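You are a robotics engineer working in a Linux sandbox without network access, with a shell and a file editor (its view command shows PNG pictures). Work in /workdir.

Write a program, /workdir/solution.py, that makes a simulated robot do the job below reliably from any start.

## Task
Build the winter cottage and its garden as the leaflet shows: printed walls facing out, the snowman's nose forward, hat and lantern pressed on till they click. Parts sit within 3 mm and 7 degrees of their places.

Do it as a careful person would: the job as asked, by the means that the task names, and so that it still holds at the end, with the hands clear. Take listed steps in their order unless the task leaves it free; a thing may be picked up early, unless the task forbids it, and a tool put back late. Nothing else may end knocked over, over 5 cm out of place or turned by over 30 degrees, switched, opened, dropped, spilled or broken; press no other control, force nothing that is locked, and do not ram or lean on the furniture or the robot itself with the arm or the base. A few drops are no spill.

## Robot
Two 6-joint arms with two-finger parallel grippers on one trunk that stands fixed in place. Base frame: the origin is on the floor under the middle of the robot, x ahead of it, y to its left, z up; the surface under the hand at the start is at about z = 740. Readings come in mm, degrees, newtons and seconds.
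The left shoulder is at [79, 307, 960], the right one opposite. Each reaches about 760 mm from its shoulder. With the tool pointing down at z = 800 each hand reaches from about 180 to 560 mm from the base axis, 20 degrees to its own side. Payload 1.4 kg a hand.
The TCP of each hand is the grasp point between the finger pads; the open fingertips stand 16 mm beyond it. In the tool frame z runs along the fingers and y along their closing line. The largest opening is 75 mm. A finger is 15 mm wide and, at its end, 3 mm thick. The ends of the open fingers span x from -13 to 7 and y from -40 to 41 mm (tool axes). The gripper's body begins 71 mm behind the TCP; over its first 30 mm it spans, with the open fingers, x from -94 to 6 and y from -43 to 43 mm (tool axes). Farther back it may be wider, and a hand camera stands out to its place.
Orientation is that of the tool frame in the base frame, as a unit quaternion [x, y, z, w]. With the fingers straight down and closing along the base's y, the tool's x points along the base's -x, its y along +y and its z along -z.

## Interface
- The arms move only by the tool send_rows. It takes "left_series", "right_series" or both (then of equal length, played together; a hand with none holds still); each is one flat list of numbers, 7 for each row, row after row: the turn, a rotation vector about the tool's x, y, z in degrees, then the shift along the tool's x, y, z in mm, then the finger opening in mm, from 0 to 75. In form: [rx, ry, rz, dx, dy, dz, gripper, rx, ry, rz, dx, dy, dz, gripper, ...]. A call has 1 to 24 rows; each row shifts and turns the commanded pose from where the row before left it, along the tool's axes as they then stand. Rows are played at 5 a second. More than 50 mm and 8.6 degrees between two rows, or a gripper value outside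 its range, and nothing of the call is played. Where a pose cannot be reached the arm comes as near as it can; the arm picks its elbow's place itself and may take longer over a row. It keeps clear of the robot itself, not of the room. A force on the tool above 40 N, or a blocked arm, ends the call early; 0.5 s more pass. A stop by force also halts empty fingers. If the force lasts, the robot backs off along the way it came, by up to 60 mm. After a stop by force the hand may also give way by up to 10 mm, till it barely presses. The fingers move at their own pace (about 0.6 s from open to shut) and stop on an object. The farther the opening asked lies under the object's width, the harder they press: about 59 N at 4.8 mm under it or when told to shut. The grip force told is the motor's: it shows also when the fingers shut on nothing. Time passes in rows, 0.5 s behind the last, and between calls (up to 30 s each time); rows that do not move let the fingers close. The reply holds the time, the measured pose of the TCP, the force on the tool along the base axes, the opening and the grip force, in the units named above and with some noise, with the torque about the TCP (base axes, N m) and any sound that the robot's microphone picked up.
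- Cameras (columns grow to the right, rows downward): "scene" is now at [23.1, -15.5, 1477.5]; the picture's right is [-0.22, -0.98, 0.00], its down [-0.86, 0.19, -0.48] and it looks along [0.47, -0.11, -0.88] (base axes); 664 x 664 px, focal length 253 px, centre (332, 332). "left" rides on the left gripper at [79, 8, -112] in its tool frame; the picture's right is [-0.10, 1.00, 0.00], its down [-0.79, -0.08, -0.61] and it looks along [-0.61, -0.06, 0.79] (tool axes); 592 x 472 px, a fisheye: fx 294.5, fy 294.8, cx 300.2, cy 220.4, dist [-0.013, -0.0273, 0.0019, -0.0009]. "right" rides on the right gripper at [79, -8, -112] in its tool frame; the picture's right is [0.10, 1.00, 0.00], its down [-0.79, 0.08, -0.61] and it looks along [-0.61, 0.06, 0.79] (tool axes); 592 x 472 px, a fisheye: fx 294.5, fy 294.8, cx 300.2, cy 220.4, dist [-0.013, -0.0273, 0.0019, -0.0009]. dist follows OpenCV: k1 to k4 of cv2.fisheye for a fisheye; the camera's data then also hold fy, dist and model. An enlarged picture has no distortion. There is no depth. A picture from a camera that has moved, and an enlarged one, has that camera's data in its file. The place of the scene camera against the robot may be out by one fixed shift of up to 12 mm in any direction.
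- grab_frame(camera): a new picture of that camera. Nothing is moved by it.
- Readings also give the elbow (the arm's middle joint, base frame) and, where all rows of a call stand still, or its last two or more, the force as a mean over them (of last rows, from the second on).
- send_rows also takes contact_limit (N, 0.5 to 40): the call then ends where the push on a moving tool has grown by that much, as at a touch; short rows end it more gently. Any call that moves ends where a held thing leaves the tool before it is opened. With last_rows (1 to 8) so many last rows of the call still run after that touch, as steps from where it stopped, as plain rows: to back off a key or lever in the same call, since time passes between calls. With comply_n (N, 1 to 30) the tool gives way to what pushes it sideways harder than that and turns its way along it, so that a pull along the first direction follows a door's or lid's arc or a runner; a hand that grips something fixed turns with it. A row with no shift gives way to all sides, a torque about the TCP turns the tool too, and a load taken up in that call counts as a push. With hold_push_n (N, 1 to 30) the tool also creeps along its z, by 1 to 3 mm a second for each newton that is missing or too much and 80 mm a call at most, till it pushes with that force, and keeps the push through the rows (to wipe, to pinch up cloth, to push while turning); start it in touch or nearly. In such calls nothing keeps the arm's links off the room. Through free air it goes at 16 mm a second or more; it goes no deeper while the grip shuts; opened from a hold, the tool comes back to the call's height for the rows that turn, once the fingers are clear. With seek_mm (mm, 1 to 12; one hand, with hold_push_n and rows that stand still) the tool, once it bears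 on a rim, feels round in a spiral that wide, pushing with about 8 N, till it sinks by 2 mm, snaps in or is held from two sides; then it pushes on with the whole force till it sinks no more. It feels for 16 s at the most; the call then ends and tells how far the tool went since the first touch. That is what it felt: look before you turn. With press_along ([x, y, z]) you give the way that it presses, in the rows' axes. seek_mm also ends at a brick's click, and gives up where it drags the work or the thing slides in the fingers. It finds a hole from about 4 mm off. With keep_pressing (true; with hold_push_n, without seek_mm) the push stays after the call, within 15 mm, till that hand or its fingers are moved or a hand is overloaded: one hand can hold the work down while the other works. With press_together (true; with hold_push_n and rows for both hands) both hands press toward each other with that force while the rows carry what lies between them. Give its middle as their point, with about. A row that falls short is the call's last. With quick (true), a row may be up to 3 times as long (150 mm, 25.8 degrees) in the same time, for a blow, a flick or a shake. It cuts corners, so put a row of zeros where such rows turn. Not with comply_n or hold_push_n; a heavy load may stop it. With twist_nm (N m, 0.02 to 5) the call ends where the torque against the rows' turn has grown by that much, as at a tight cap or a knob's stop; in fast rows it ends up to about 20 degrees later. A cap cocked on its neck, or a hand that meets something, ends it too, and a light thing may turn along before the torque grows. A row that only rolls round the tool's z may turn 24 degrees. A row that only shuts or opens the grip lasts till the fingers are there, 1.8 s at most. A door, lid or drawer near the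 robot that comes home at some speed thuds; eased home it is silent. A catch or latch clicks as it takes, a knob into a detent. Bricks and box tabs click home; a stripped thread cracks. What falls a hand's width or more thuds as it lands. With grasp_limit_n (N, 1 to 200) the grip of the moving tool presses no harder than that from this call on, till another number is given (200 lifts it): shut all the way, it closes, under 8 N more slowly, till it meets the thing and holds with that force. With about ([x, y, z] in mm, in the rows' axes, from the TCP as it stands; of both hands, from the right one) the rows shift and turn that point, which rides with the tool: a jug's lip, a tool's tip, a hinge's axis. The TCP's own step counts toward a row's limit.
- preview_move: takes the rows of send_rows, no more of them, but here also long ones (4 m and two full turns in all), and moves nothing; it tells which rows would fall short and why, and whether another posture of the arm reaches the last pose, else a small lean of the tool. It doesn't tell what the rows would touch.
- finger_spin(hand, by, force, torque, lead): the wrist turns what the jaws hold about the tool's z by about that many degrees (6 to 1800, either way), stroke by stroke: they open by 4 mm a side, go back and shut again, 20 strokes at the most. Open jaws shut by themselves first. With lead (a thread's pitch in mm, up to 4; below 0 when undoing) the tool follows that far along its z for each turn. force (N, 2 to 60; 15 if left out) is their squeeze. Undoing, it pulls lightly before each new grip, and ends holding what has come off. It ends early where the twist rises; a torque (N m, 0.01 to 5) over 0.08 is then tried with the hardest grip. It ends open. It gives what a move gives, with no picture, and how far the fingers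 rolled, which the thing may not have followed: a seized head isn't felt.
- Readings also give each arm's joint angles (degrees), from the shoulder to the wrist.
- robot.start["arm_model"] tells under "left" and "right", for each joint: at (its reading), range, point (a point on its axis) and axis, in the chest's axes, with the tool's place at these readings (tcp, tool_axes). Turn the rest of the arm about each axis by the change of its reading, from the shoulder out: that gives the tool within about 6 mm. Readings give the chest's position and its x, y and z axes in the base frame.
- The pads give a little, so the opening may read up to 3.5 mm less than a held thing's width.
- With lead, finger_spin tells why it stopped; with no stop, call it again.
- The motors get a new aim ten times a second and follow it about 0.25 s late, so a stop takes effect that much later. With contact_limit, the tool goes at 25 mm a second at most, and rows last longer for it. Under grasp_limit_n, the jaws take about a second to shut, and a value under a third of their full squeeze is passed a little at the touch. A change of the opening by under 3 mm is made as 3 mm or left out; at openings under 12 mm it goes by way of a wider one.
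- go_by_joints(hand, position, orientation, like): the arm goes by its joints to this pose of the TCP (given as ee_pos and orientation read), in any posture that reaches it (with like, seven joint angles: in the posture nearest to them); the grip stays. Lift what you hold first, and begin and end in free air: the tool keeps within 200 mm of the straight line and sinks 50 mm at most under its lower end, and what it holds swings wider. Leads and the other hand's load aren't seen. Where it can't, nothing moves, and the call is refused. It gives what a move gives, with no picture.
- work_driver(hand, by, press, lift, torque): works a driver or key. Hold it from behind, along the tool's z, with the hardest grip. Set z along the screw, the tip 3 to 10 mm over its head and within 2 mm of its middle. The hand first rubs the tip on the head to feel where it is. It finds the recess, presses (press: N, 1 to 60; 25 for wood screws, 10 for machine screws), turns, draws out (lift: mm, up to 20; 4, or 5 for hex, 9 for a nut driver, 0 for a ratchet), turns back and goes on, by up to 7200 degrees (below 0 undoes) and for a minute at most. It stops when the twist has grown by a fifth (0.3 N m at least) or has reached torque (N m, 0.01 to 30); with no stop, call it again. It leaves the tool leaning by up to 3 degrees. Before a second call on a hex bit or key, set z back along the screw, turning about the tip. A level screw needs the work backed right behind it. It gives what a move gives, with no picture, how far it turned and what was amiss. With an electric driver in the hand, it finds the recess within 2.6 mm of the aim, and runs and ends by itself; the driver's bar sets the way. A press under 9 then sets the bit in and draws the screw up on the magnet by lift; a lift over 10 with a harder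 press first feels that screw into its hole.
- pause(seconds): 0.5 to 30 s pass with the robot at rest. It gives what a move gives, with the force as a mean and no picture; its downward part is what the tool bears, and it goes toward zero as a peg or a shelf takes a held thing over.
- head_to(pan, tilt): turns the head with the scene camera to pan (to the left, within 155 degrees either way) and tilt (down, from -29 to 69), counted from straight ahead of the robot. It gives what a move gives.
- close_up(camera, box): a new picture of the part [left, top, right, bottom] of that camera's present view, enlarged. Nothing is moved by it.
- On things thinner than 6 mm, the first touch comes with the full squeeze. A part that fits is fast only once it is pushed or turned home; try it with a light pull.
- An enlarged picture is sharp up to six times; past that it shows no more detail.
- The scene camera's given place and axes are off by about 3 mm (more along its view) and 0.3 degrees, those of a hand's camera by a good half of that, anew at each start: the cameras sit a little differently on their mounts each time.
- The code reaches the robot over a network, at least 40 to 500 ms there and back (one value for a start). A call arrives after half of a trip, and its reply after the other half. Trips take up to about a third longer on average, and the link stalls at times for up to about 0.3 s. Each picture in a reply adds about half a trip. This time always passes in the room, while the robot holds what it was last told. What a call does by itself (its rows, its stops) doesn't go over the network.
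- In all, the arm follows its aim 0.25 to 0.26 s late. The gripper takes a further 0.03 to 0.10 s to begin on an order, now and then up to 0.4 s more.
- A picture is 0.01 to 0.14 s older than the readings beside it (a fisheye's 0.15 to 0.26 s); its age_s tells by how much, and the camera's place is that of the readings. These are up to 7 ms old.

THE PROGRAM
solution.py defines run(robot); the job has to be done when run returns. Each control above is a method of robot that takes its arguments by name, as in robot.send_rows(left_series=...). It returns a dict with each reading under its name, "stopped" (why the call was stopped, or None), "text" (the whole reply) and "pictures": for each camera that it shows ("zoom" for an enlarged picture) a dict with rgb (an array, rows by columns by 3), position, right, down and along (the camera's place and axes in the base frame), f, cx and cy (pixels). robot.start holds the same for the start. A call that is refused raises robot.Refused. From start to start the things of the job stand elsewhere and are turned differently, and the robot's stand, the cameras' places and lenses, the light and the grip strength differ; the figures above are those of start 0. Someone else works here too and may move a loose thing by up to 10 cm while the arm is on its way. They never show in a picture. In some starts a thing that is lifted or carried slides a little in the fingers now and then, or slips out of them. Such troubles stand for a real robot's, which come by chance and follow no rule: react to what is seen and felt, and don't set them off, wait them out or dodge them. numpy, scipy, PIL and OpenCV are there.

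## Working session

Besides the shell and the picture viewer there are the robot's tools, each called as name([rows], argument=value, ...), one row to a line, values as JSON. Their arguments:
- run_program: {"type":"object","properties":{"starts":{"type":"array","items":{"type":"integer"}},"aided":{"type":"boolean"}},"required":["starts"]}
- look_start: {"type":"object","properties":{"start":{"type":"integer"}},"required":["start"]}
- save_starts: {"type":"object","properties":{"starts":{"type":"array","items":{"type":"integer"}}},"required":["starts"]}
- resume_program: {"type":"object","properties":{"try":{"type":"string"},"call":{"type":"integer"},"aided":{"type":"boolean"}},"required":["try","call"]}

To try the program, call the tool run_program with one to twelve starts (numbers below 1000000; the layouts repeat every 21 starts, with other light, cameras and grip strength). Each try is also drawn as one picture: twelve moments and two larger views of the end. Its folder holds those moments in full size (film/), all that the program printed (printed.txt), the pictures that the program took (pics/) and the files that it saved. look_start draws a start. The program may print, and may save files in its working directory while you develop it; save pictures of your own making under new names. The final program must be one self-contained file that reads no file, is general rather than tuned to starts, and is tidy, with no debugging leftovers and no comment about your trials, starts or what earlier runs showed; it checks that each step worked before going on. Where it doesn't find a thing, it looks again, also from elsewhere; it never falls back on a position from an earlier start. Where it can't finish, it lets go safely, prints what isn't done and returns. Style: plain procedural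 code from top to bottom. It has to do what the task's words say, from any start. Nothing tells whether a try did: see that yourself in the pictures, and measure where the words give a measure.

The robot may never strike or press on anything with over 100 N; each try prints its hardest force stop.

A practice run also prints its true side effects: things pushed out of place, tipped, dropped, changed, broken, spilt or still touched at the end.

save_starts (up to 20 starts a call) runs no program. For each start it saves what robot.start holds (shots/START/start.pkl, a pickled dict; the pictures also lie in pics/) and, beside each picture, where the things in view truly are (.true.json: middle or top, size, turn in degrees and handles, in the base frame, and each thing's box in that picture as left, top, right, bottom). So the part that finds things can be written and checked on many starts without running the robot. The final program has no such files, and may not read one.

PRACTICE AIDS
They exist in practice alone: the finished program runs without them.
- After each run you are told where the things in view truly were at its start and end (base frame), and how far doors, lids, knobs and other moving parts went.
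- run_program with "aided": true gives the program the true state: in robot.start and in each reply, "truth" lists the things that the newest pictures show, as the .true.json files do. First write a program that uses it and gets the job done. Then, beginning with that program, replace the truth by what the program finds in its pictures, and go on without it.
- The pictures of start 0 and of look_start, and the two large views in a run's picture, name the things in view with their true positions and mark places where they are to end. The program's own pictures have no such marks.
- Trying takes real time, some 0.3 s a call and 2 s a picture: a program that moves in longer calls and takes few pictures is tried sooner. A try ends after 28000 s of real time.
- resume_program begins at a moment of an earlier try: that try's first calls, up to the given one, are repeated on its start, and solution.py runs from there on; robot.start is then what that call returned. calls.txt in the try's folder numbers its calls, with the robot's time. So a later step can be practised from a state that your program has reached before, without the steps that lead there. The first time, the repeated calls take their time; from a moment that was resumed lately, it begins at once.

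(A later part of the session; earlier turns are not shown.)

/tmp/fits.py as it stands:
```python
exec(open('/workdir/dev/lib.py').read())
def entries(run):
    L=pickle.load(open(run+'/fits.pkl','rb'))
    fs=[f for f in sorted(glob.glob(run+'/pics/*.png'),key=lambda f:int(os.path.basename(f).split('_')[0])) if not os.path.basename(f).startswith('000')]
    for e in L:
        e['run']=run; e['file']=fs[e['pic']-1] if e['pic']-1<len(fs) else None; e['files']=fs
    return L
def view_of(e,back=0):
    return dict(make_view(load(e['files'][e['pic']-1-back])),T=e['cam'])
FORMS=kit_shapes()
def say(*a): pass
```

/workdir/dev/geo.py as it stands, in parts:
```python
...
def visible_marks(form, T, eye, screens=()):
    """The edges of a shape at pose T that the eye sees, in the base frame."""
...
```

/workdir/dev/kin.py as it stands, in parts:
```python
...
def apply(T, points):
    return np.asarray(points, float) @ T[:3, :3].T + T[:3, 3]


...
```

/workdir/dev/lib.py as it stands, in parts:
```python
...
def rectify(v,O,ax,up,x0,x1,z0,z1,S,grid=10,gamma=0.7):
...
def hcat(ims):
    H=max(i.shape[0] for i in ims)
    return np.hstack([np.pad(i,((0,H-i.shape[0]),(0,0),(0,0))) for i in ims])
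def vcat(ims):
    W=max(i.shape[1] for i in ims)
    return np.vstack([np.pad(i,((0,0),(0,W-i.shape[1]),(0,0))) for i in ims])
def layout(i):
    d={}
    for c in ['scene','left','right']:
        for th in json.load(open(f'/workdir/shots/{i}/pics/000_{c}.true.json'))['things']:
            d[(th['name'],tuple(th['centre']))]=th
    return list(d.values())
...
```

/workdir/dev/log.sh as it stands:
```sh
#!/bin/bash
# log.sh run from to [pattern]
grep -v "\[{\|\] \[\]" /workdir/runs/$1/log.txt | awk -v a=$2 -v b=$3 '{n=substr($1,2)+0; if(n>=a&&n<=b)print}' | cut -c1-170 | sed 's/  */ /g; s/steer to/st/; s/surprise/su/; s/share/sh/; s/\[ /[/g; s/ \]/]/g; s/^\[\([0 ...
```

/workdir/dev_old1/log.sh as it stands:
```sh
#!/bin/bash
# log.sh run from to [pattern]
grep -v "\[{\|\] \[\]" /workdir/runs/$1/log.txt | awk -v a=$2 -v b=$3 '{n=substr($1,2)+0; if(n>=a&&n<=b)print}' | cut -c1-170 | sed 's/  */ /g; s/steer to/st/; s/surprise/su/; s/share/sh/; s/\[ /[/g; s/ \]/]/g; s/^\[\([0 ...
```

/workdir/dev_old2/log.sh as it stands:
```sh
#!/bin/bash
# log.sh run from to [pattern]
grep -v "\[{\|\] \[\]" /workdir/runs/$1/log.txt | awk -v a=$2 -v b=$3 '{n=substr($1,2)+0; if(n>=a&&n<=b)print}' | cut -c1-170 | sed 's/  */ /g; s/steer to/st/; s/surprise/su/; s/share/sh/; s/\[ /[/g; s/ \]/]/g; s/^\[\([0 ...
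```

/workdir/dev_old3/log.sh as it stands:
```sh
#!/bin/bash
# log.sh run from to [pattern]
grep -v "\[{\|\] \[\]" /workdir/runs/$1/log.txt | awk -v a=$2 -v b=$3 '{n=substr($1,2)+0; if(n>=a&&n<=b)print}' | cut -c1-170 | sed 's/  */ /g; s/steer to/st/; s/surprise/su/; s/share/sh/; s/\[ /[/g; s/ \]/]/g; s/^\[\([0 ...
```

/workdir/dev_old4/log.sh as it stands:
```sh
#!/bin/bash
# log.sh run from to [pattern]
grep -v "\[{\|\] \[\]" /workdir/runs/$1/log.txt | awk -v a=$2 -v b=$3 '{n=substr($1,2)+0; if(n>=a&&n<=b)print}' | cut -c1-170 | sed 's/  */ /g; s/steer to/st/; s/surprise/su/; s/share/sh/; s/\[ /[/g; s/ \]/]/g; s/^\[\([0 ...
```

View /workdir/pics/a.png

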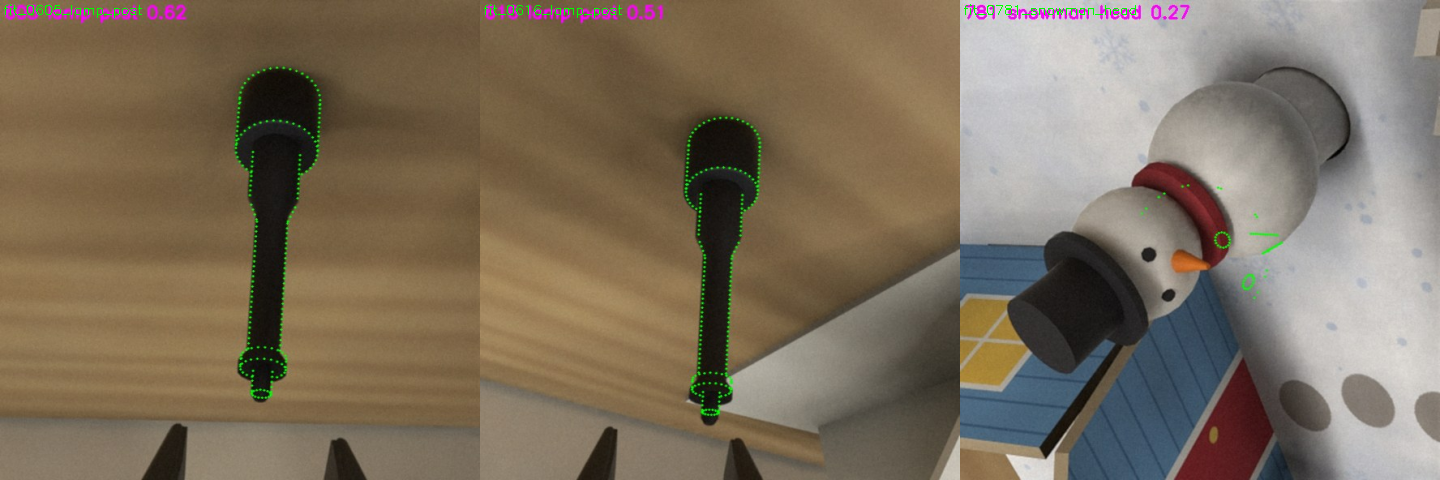

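```bash
cd /workdir; dev/log.sh 029_start33 600 760 "plan|IN|ASTR|st " | cut -c1-100 | sed -n 1,60p; dev/log.sh 029_start29 602 620 "inch|base|holder|ASTR" | cut -c1-100
```

```text
601 gripped gate post 2 11.2 26.6
606 fit held gate post 2 sh 0.93 n 51 col 0.00 su 0.6 d [-0.1 -0.5 0.4] [-0. -0. 0.1]
614 st [-0.4 0.6 4.] off [-0. 0.8 0.8] [-1.6, -0.8, 3.1] 11.2
615 st [-0. 0.4 -2.] off [-0. 0.6 -0.3] [-0.6, -0.3, 7.5] 11.2
615 IN gate post 2 attempt 0 high -0.3
620 fit gate post 2 sh 0.88 n 86 col 0.64 su 0.8 d [0. -0.5 0.4] [0.4 0.1 0.3]
620 check gate post 2 shift 0.6 angle 0.5 True
620 RESULT gate post 2 True
621 CHECKPOINT fence 1 cpu 57 MB 225
621 plan fence 1 right goal 2.0 [42. 63. 54. 43. 73. -40.]
627 ASTRAY right wanted [41.5 61.3 53.4 46.7 74.1 -40.3] off [0. 0.6 0.1 0.2 0. 0.1] 6.7
640 st [0. 0. 4.] off [-1.7 0.2 0.7] [0.4, -0.4, 2.4] 2.7
641 st [-0.9 0.1 -2.] off [-2.2 0.4 -0.1] [-2.3, -1.2, 9.4] 2.7
641 IN fence 1 attempt 0 high -0.1
647 CHECKPOINT fence 2 cpu 59 MB 225
647 plan fence 2 left goal 2.7 [25. 54. 72. 48. 71. -69.]
664 st [0. 0. 4.] off [-1.1 1. 2.4] [-5.5, 4.8, 0.3] 2.5
665 st [-0.5 0.5 -2.] off [-1.6 0.8 0.7] [-1.9, 0.7, 5.4] 2.5
665 IN fence 2 attempt 0 high 0.7
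671 CHECKPOINT fence 3 cpu 60 MB 225
671 plan fence 3 left goal 18.1 [15. 60. 65. 45. 46. -76.]
680 ASTRAY left wanted [50.1 68.6 46.8 29.7 63.9 -31.2] off [0. -0.2 0.5 0.7 0.5 0.4] 5.5
689 st [0. 0. 4.] off [2.2 1.2 0.8] [1.4, -3.4, -1.2] 2.5
690 st [1.1 0.6 -2.] off [1.6 0.6 -0.6] [-8.6, 9.0, 4.9] 2.5
690 IN fence 3 attempt 0 high -0.6
696 CHECKPOINT fence 4 cpu 61 MB 225
696 plan fence 4 left rack 22.3 [25. 57. 68. 26. 100. 18.]
712 st [0. 0. 4.] off [1.5 3.5 10.4] [-4.6, 2.6, 5.8] 66.5
713 st [1.5 3.5 16.] off [1.5 4.1 16.4] [0.3, 0.1, -2.6] 66.5
719 st [0. 0. 4.] off [-4.8 5.7 10.2] [0.9, 1.1, 8.6] 66.5
720 st [-4.8 5.7 16.] off [-5.8 7.1 17.6] [-0.3, -0.2, -3.8] 66.5
727 st [0. 0. 4.] off [2.1 4.5 10.5] [-2.3, -0.4, 7.1] 66.5
728 st [2.1 4.5 16.] off [1.8 3.8 13.8] [-3.9, 1.6, 0.8] 66.5
733 st [0. 0. 4.] off [3.4 2.4 3.7] [-0.2, -0.8, 4.2] 66.5
734 st [1.7 1.2 -2.] off [2.5 1.5 1.2] [-5.0, 0.9, 7.7] 66.5
734 IN fence 4 attempt 3 high 1.2
737 plan fence 4 left goal 3.3 [11. 42. 94. 42. 65. -85.]
752 st [0. 0. 4.] off [0.7 -1. 1.] [-4.7, 6.4, 0.9] 2.5
753 st [0.3 -0.5 -2.] off [0.9 -0.7 0.9] [3.9, -3.8, 2.8] 2.5
753 IN fence 4 attempt 0 high 0.9
759 CHECKPOINT review cpu 65 MB 228
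606 inch 4.94 [1.8 -1.2 4.4 0. -0.2 0.]
607 inch 0.94 [0.9 0.1 -0. 0.1 -0.1 0.1] asked [0. 0.43 0. 0. -0.31 0.] got [0.05 0.38 0.17 -0.31 -0
610 ASTRAY right wanted [-5.2 60.4 53.3 26.8 91.1 5.3] off [-0. 0.4 0.5 -0.5 -0. -0.] 6.8
612 ASTRAY right wanted [-5.2 60.4 53.3 26.8 91.1 5.3] off [0.1 0.4 0.5 -0.4 0. -0.] 6.9
617 inch 2.10 [0.5 -0.6 1.9 0. 0. -0.1]
618 inch 0.79 [-0.6 -0.1 0.5 0.1 0.1 0.2] asked [0. 0.2 0. 0. -0.22 -0.34] got [-0.11 0.12 0.06 0.1 
620 ASTRAY right wanted [-11. 64. 58.5 20.9 60.5 -30.3] off [-0. 0.6 0.3 -0.6 -0. 0.1] 7.0
```

```bash
cd /workdir; cat > /tmp/side.py <<'E'
exec(open('/tmp/fits.py').read())
A=sum((entries(r) for r in sorted(glob.glob('/workdir/runs/029_*'))),[])
ims=[]
for name,top in (('lamp post',76),('snowman body',68),('snowman head',24)):
    C=[]
    for e in A:
        if e['tag']==name and e['share']>0.55 and e['T'][2,2]>0.999 and e['file'] and 'zoom' in e['file']:
            d=e['cam'][:3,3]-apply(e['T'],(0,0,top/2)); C.append((np.degrees(np.arctan2(d[2],np.hypot(*d[:2]))),e,d))
    C.sort(key=lambda c:c[0])
    for el,e,d in C[:2]:
        print(name,el,np.linalg.norm(d),e['run'],e['n'],e['share'])
        ax=np.cross((0,0,1),d);ax/=np.linalg.norm(ax); S=11; W=12 if top>70 else 17
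        v=view_of(e); im=rectify(v,e['T'][:3,3],ax,(0,0,1),-W,W,-8,76,S,grid=5,gamma=0.45)
        m=visible_marks(FORMS[name],e['T'],v['T'][:3,3])[:,:3]; eye=v['T'][:3,3]; n=np.cross(ax,(0,0,1))
        p=eye+(m-eye)*(((e['T'][:3,3]-eye)@n)/((m-eye)@n))[:,None]-e['T'][:3,3]
        for q in p: cv2.circle(im,(int((q@ax+W)*S),int((76-q[2])*S)),1,(0,0,255),-1)
        ims.append(im)
cv2.imwrite('/workdir/pics/a.png',hcat(ims))
E
python3 /tmp/side.py; grep -h "fit lamp post" runs/029*/log.txt | awk '$10>150' | sed 's/  */ /g; s/.*share//; s/ sd.*//' | head -30
```

```text
lamp post 11.124288831332535 153.43594342914614 /workdir/runs/029_start33 459 0.6047165084838823
lamp post 11.234268396173713 151.2669819449642 /workdir/runs/029_start33 475 0.6030616171599824
snowman body 20.805879412621223 154.99832817689204 /workdir/runs/029_start33 416 0.7246302536280466
snowman body 23.385336606270407 160.08726883002285 /workdir/runs/029_start33 389 0.7088741171515395
snowman head 24.608063299953052 206.33564653592995 /workdir/runs/029_start32 795 0.7725047510633489
snowman head 29.661480576409883 207.85006010034417 /workdir/runs/029_start30 930 0.7257800839732524
 0.72 n 169 col 0.56 surprise 1.9 d [ 1.8 -0.1 -0.1] [-0.2 -0.1 0. ]
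 0.61 n 144 col 0.62 surprise 1.2 d [0.6 0.4 0.8] [-0.1 0.5 -0. ]
 0.41 n 49 col 0.00 surprise 0.1 d [ 0. 0.1 -0. ] [-0. -0. 0.]
 0.47 n 60 col 0.00 surprise 0.1 d [ 0. 0. -0.] [-0. 0. 0.]
 0.41 n 212 col 0.39 surprise 1.4 d [-0.9 -1. -0.1] [ 0. -0. -0.]
 0.54 n 213 col 0.29 surprise 3.5 d [ 3.8 -0.7 0.7] [-0.2 -0.1 -0. ]
 0.65 n 205 col 0.37 surprise 1.3 d [-1. 0.8 -0.2] [ 0.2 -0.1 0. ]
 0.62 n 216 col 0.62 surprise 3.3 d [-3.6 1.6 -2.8] [-0. 0.5 0.1]
 0.51 n 215 col 0.63 surprise 2.6 d [-2.3 -1.1 -1.9] [-0.1 0.1 -0.1]
 0.30 n 194 col 0.35 surprise 1.1 d [ 0.9 0.8 -0. ] [ 0. -0.1 0. ]
 0.33 n 209 col 0.50 surprise 0.2 d [-0.1 -0.1 -0.2] [ 0. 0. -0.]
 0.39 n 202 col 0.26 surprise 1.4 d [-0.9 -1.7 0.1] [0. 0. 3.6]
 0.28 n 215 col 0.30 surprise 0.9 d [-0.6 -1.1 0.1] [ 0. -0.1 -0.1]
 0.28 n 216 col 0.22 surprise 0.7 d [-0.4 0.7 -0.6] [0.1 0. 0. ]
 0.54 n 64 col 0.00 surprise 0.5 d [-0.1 0.3 0. ] [ 0. -0. 2.7]
 0.33 n 211 col 0.35 surprise 1.4 d [-1.2 1.1 -1.1] [0.1 0.1 3.1]
 0.63 n 204 col 0.73 surprise 1.1 d [-1. 0.1 -0.1] [-0.1 -0.1 2.6]
 0.76 n 213 col 0.74 surprise 1.4 d [0.1 0.7 0.7] [-0.2 -0.2 0.1]
 0.65 n 190 col 0.61 surprise 1.6 d [0.5 1.7 0.1] [ 0. 0. -3.2]
 0.69 n 198 col 0.62 surprise 1.3 d [-0.7 -0.8 -0.2] [-0.1 -0.2 0. ]
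 0.57 n 214 col 0.67 surprise 3.4 d [-4.2 -0.6 -2.4] [-0.1 0.5 -0.1]
 0.75 n 178 col 0.54 surprise 0.6 d [-0.4 -0. -0.1] [-0. -0.5 -0. ]
 0.61 n 69 col 0.00 surprise 1.2 d [ 0.1 -0.4 -0. ] [0. 0. 0.]
 0.71 n 53 col 0.00 surprise 0.4 d [-0.1 -0.1 -0. ] [ 0. -0. -0.]
 0.50 n 215 col 0.60 surprise 3.9 d [-4.3 1. -3.7] [ 0. 0.6 -0. ]
 0.78 n 175 col 0.59 surprise 1.1 d [-0.6 -0.3 -0.5] [ 0. -0.3 -0. ]
 0.56 n 74 col 0.00 surprise 1.6 d [-0.6 -0.1 -0.1] [ 0. -0. 0.]
 0.50 n 74 col 0.00 surprise 0.8 d [-0.2 0.2 -0. ] [-0. -0. -0.]
 0.66 n 200 col 0.58 surprise 2.8 d [-2.2 -1.9 -0.2] [ 0.3 -0. -0. ]
 0.63 n 163 col 0.58 surprise 1.1 d [-0.5 -0.4 -0.2] [ 0.1 -0.3 -0. ]
```

View /workdir/pics/a.png

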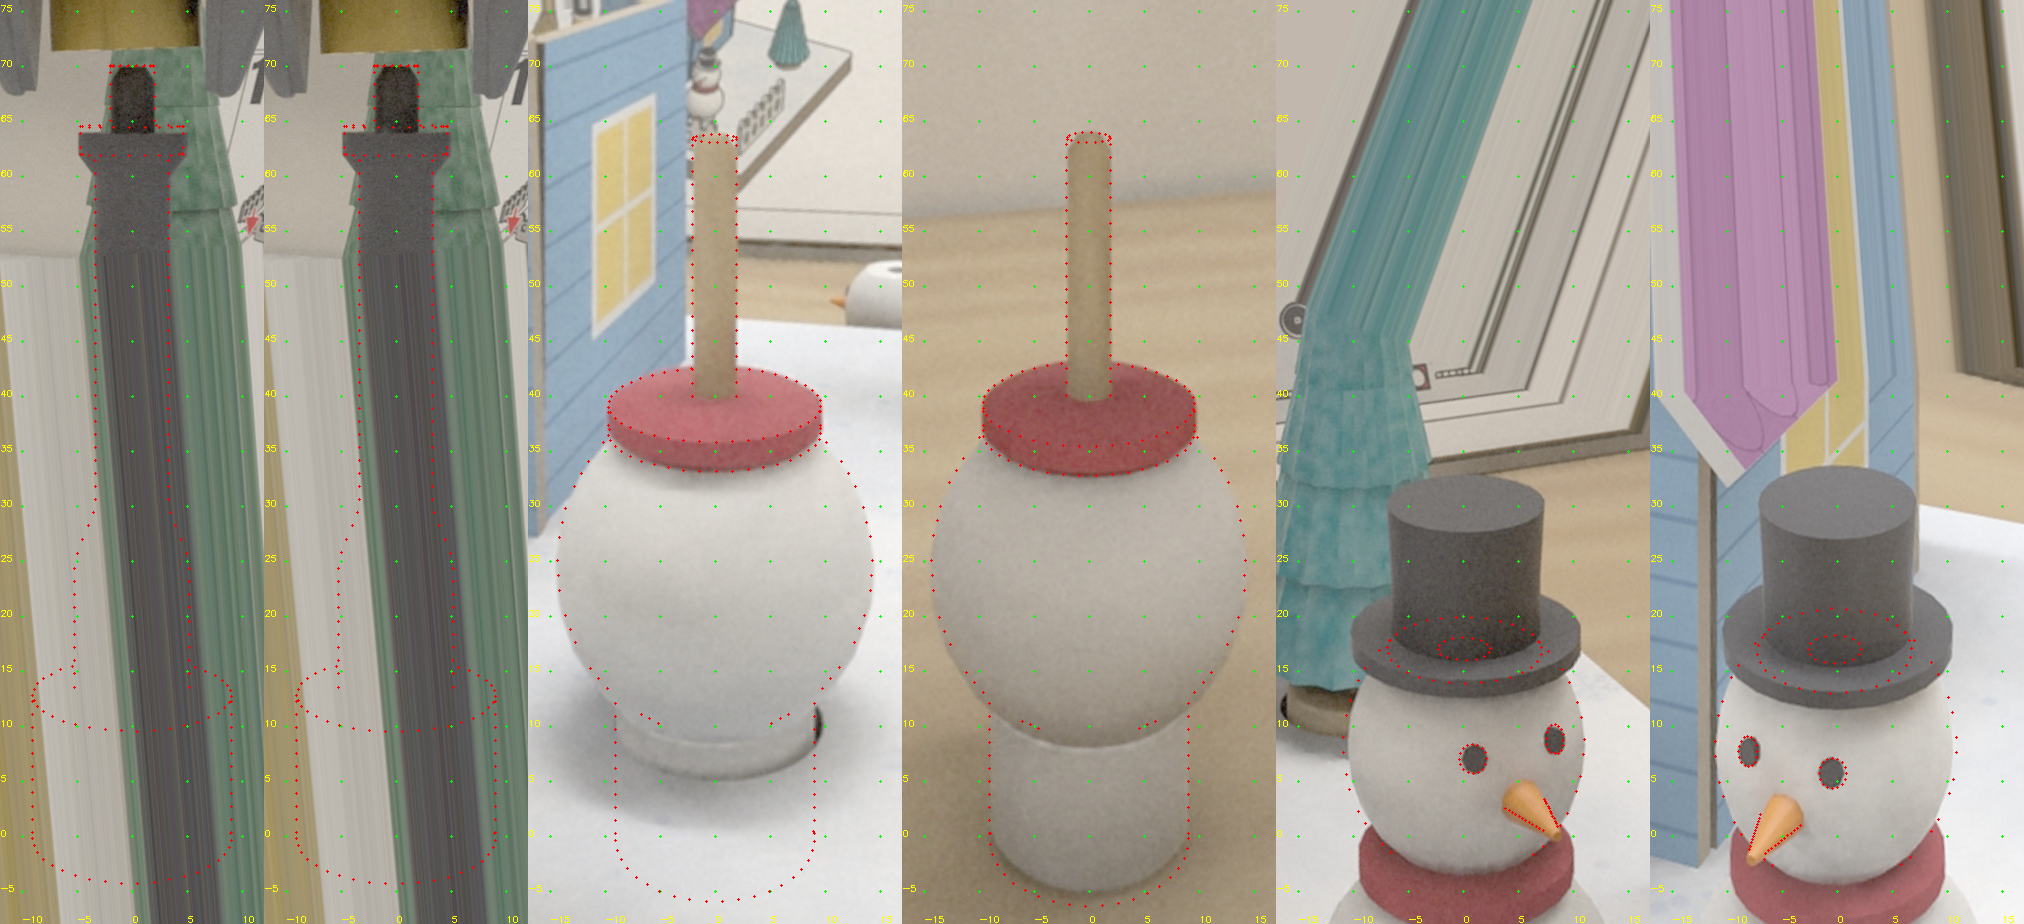

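```bash
cd /workdir; dev/log.sh 029_start39 469 556 "plan|lantern|lamp|st |IN|snap|dip|touch|SLID" | cut -c1-100 | sed 's/ col 0.00//' | head -48; echo; dev/log.sh 029_start49 520 640 "plan|held|st |IN|snap|dip|touch|SLID|STOP|grip" | sed 's/ col 0.00//'| cut -c1-100 | head -64
```

```text
469 CHECKPOINT lantern cpu 48 MB 226
469 plan lantern right None 30.3 [43. 26. 130. 25. 89. 79.]
472 fit lantern sh 0.70 n 74 col 0.66 su 0.8 d [0.8 -0.1 -0.] [-0. -0. 0.5]
475 gripped lantern 13.0 55.1
480 fit held lantern sh 0.66 n 32 su 2.2 d [0.9 -1.6 0.9] [0.9 0.5 0.]
482 st [0 0 -2] off [0.5 -1.3 -1.] [-0.2, -2.1, 6.7] 13.0
485 plan lantern right goal 7.7 [51. 38. 128. 27. 120. -65.]
489 fit lantern sh 0.57 n 72 col 0.70 su 0.6 d [-0.2 -0.5 0.] [0. 0. -0.]
491 gripped lantern 15.7 54.7
496 fit lamp post sh 0.69 n 72 su 0.7 d [0. -0.2 -0.] [0. 0. 0.]
496 vs lamp post true-mine [1.4 0.8 0.] tilt 0/0 yaw -167/-4 foot,top [0. 0.]
496 fit held lantern sh 0.86 n 35 su 1.1 d [-0.2 0.1 -1.] [0.3 -0.3 -0.]
499 fit lamp post sh 0.75 n 57 su 0.9 d [-0.2 -0.1 -0.1] [0. -0. -0.]
499 vs lamp post true-mine [1.7 1. 0.1] tilt 0/0 yaw -167/-4 foot,top [0.1 0.1]
499 fit held lantern sh 0.84 n 35 su 1.2 d [-0.3 0. -1.1] [0.2 -0.2 -0.]
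506 dip to [0. 0. 5.5 0. 0.] off [-0.1 0.1 2.9]
507 st [-0.1 0.1 -0.5] off [2.3 1. 2.6] [-1.1, 0.6, 6.3] 15.7
508 st [1.2 0.5 -2.] off [4.5 -0.7 2.1] [-1.9, -1.1, 5.2] 15.7
509 st [4.5 -0.7 11.5] off [5.3 -3.6 13.5] [0.5, 0.5, -3.2] 15.7
512 fit lamp post sh 0.57 n 71 su 0.9 d [-0.3 0.2 -0.] [-0. -0. -0.]
512 vs lamp post true-mine [1. 0.8 0.1] tilt 0/0 yaw -167/-4 foot,top [0.1 0.1]
512 fit held lantern sh 0.83 n 35 su 1.1 d [-0.2 0.1 -1.] [0.2 -0.2 -0.]
514 dip to [0. 0. 5.5 0. 0.] off [-0.5 -1. 3.3]
515 st [-0.5 -1. -0.5] off [3.9 -2.3 2.8] [-1.3, -0.5, 5.5] 15.7
516 st [1.9 -1.2 -2.] off [6.4 -2.6 2.3] [-3.5, -1.3, 4.8] 15.7
517 st [6.4 -2.6 11.5] off [7.7 -6. 15.7] [0.9, 0.1, -2.8] 15.7
517 GAVE UP lantern
521 fit held lantern sh 0.73 n 43 su 1.2 d [-0.5 -0.8 -0.1] [0.5 0. -0.3]
523 st [0 0 -2] off [3.8 -3.7 -0.7] [-0.3, 0.0, 3.6] 15.7
526 plan lantern right goal 9.8 [45. 47. 109. 49. 113. -40.]
529 fit lantern sh 0.68 n 78 col 0.68 su 0.9 d [-0.7 -0.7 -0.] [0. 0. 0.7]
531 gripped lantern 15.6 54.9
536 fit lamp post sh 0.70 n 72 su 0.6 d [-0.1 -0.2 -0.] [0. -0. 0.]
536 vs lamp post true-mine [1. 0. 0.1] tilt 0/0 yaw -167/-4 foot,top [0.1 0.1]
536 fit held lantern sh 0.84 n 42 su 1.0 d [-0.3 0.1 -0.9] [-0.3 0.4 0.]
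539 fit lamp post sh 0.69 n 70 su 0.4 d [-0. -0.1 -0.] [0. 0. 0.]
539 vs lamp post true-mine [1. 0.2 0.2] tilt 0/0 yaw -167/-4 foot,top [0.2 0.2]
539 fit held lantern sh 0.85 n 38 su 1.0 d [-0.3 0.2 -0.8] [-0.2 0.2 0.]
540 dip to [0. 0. 5.5 0. 0.] off [-0.8 -0.2 3.]
541 st [-0.8 -0.2 -0.5] off [2.5 0. 3.] [-0.6, -1.1, 4.6] 15.6
541 touch -2.1 trim [0. -0. -1.2]
542 st [1.5 -0. 11.5] off [2.2 -1.2 12.8] [-3.2, -2.8, -1.4] 15.6
545 fit lamp post sh 0.81 n 63 su 0.7 d [-0.1 -0.1 -0.] [0. -0. -0.]
545 vs lamp post true-mine [1.2 0.3 0.2] tilt 0/0 yaw -167/-4 foot,top [0.2 0.2]
545 fit held lantern sh 0.87 n 40 su 1.0 d [-0.3 0.1 -0.9] [-0.2 0.3 0.]
546 dip to [0. 0. 5.5 0. 0.] off [-2.6 0.2 0.4]
547 st [-2.6 0.2 -0.5] off [-2.5 0.6 -0.7] [0.8, 0.1, 2.9] 15.6
548 st [-1.3 0.3 -2.] off [-0.8 0.5 -1.6] [-2.2, -1.2, 5.9] 15.6

520 st [4.8 -0.4 11.5] off [6. 1. 12.4] [-1.2, -0.9, -5.6] 15.6
523 fit lamp post sh 0.46 n 52 su 0.2 d [0. -0. -0.] [0. -0. -0.]
523 fit held lantern sh 0.79 n 42 su 1.3 d [-0.3 0.3 -1.1] [0.5 -0.4 0.]
525 dip to [0.9 0. 5.5 0. 0.] off [0.7 0.6 3.7]
526 st [0.7 0.6 -0.5] off [4.5 1.7 4.] [0.5, -0.7, 0.2] 15.6
526 touch -1.1 trim [-0.5 0. -0.2]
527 st [4.4 1.7 11.5] off [4.6 0.7 12.9] [0.4, -1.0, -4.3] 15.6
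530 fit lamp post sh 0.62 n 66 su 0.3 d [-0.1 0. -0.] [-0. -0. -0.]
530 fit held lantern sh 0.65 n 73 su 1.2 d [0.1 -0.6 -0.4] [-0.7 0.7 -0.]
530 fit held lantern sh 0.99 n 43 su 2.1 d [4.3 5.7 -0.3] [2.6 -2.1 0.]
530 SLID True
536 dip to [-0.9 0. 5.5 0. 0.] off [-4.3 0.2 -1.7]
537 st [-4.3 0.2 -0.5] off [-8.2 -1.7 -3.9] [-1.2, -0.7, 0.2] 15.6
538 st [-8.2 -1.7 11.5] off [-6.3 -0.4 15.2] [1.0, 1.0, -3.0] 15.6
541 fit lamp post sh 0.64 n 53 su 0.1 d [-0. -0. 0.] [-0. -0. 0.]
541 fit held lantern sh 0.86 n 41 su 1.4 d [-0.2 0.3 -1.1] [0.5 -0.4 0.]
541 SLID False
545 dip to [0. 0.8 5.5 0. 0.] off [0. 0.6 3.6]
546 st [0. 0.6 -0.5] off [4.5 0.7 3.9] [-1.0, -0.9, 3.2] 15.6
546 touch -1.2 trim [-0.3 -0. -0.2]
547 st [4.5 0.7 11.5] off [6.4 0.3 15.4] [-1.4, 1.4, -5.9] 15.6
550 fit lamp post sh 0.64 n 64 su 0.2 d [0. -0. -0.] [0. 0. 0.]
550 fit held lantern sh 0.66 n 68 su 0.8 d [0.1 -0.2 -0.5] [-0.4 0.6 -0.]
550 fit held lantern sh 0.99 n 43 su 2.0 d [4.2 5.5 -0.2] [2.6 -2.1 0.1]
550 SLID True
556 dip to [0. -0.8 5.5 0. 0.] off [-4. -1.4 -2.8]
557 st [-4. -1.4 -0.5] off [-10.4 -0.9 -6.5] [1.8, 3.1, -0.2] 15.6
558 st [-10.4 -0.9 11.5] off [-10.5 -1.3 12.7] [1.7, 1.8, -0.8] 15.6
561 fit lamp post sh 0.64 n 52 su 0.2 d [-0.1 0. -0.] [-0. -0. -0.]
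561 fit held lantern sh 0.84 n 42 su 1.4 d [-0.4 0.2 -1.1] [0.5 -0.4 0.]
561 fit held lantern sh 0.99 n 45 su 2.0 d [4.1 5.5 -0.7] [2.6 -2. 0.]
561 SLID False
563 dip to [0. 0. 5.5 0. 0.] off [-1.2 0.7 3.5]
564 st [-1.2 0.7 -0.5] off [1.5 0.8 3.6] [0.8, -0.7, 4.9] 15.6
564 touch -1.5 trim [-0.4 -0. -0.3]
565 st [1.5 0.8 11.5] off [2.9 0.3 14.4] [-0.6, 0.0, -3.9] 15.6
568 fit lamp post sh 0.64 n 64 su 0.3 d [0.1 -0.1 -0.] [0. 0. 0.]
568 fit held lantern sh 0.69 n 67 su 1.5 d [-0.3 -0.6 -0.3] [-1.3 1.3 -0.]
568 fit held lantern sh 0.99 n 43 su 2.1 d [4.4 5.8 -0.3] [2.6 -2. 0.]
568 SLID True
574 dip to [1.7 0. 5.5 0. 0.] off [-2.1 -0.5 -1.2]
575 st [-2.1 -0.5 -0.5] off [-6.2 -3.2 -4.4] [1.8, 1.9, -0.7] 15.6
576 st [-3.1 -1.6 -2.] off [-16.4 -1. -19.5] [-1.2, -2.1, 3.7] 15.6
577 st [-16.4 -1. 11.5] off [-17. -1.3 12.2] [3.9, 3.9, -3.3] 15.6
581 fit held lantern sh 0.81 n 42 su 1.4 d [-0.9 -0.7 -0.1] [0.6 -0.4 0.1]
581 fit held lantern sh 0.99 n 45 su 2.1 d [0.5 -0.1 -7.2] [3.1 -1.8 0.3]
581 SLID False
583 st [0 0 -2] off [1.4 -0.3 -0.1] [-0.3, 1.1, 6.2] 15.6
586 plan lantern right goal 12.5 [28. 42. 115. 47. 104. -28.]
592 gripped lantern 15.6 50.5
597 fit lamp post sh 0.74 n 65 su 0.3 d [0. 0. 0.] [0. -0. 0.]
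597 fit held lantern sh 0.78 n 52 su 1.6 d [0.5 -0.6 0.9] [-0.5 0.7 -0.]
600 fit lamp post sh 0.58 n 66 su 0.5 d [-0.1 0. -0.] [-0. -0. -0.]
600 fit held lantern sh 0.78 n 43 su 1.1 d [-0.3 -0.4 0.9] [-0.4 0.5 -0.]
602 dip to [0. 0. 5.5 0. 0.] off [-2.2 0.2 0.3]
603 st [-2.2 0.2 -0.5] off [-2.3 -0.1 -0.2] [0.0, 0.1, 4.8] 15.6
604 st [-1.1 -0.1 -2.] off [0.7 -0.8 -0.8] [-3.5, -4.0, 4.8] 15.6
605 st [0.3 -0.4 -1.] off [0.7 -0.2 1.] [0.1, 1.5, -5.8] 15.6
606 TEXT heard: snap
606 st [0.3 -0.1 -1.] off [-3.5 0.6 -6.2] [-0.7, -1.4, 15.2] 15.6
606 IN lantern attempt 0 high -6.2
607 STOPPED stopped in row 2 (right hand): the arm was blocked; the commanded pose is now the measur
613 CHECKPOINT snowman head cpu 67 MB 239
613 plan snowman head right goal 11.6 [6. 28. 138. 30. 77. 40.]
```

```bash
cd /workdir; cat > /tmp/side2.py <<'E'
exec(open('/tmp/fits.py').read())
A=sum((entries(r) for r in sorted(glob.glob('/workdir/runs/029_*'))),[])
def over(e,name,W,z0,z1,S):
    d=e['cam'][:3,3]-e['T'][:3,3]; up=e['T'][:3,2]
    ax=np.cross(up,d);ax/=np.linalg.norm(ax)
    v=view_of(e); im=rectify(v,e['T'][:3,3],ax,up,-W,W,z0,z1,S,grid=5,gamma=0.5)
    m=visible_marks(FORMS[name],e['T'],v['T'][:3,3])[:,:3]; eye=v['T'][:3,3]; n=np.cross(ax,up)
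    p=eye+(m-eye)*(((e['T'][:3,3]-eye)@n)/((m-eye)@n))[:,None]-e['T'][:3,3]
    for q in p: cv2.circle(im,(int((q@ax+W)*S),int((z1-q@up)*S)),1,(0,0,255),-1)
    return im
ims=[]
for tag in ('lantern','held lantern'):
    C=[]
    for e in A:
        if e['tag']==tag and e['share']>0.5 and e['T'][2,2]>0.99 and e['file'] and 'zoom' in e['file']:
            d=e['cam'][:3,3]-e['T'][:3,3]; C.append((np.degrees(np.arctan2(d[2],np.hypot(*d[:2]))),e,d))
    C.sort(key=lambda c:c[0]); seen=set(); row=[]
    for el,e,d in C:
        if e['run'] in seen or len(seen)>=4: continue
        seen.add(e['run'])
        print(tag,round(el),round(np.linalg.norm(d)),e['run'][-2:],e['n'],round(e['share'],2))
        row.append(over(e,'lantern',13,-10,26,17))
    ims.append(hcat(row))
cv2.imwrite('/workdir/pics/a.png',vcat(ims))
print([ (t['name'],t['size']) for t in layout(0) if 'lantern' in t['name'] or 'hat' in t['name'] or 'lamp' in t['name'] or 'snowman' in t['name'] or 'tree' in t['name']])
E
python3 /tmp/side2.py
```

```text
lantern -5 141 22 543 0.73
lantern 2 193 52 498 0.74
lantern 9 148 38 810 0.68
lantern 10 148 33 488 0.68
held lantern -16 147 22 528 0.68
held lantern -2 150 33 467 0.6
held lantern -1 150 49 513 0.71
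held lantern 0 148 38 799 0.8
[('green paper tree', [32.0, 32.0, 97.0]), ('teal paper tree', [28.0, 28.0, 79.0]), ('gold paper tree', [24.0, 24.0, 61.0]), ('snowman body', [29.0, 29.0, 64.0]), ('snowman head', [22.0, 28.0, 17.0])]
```

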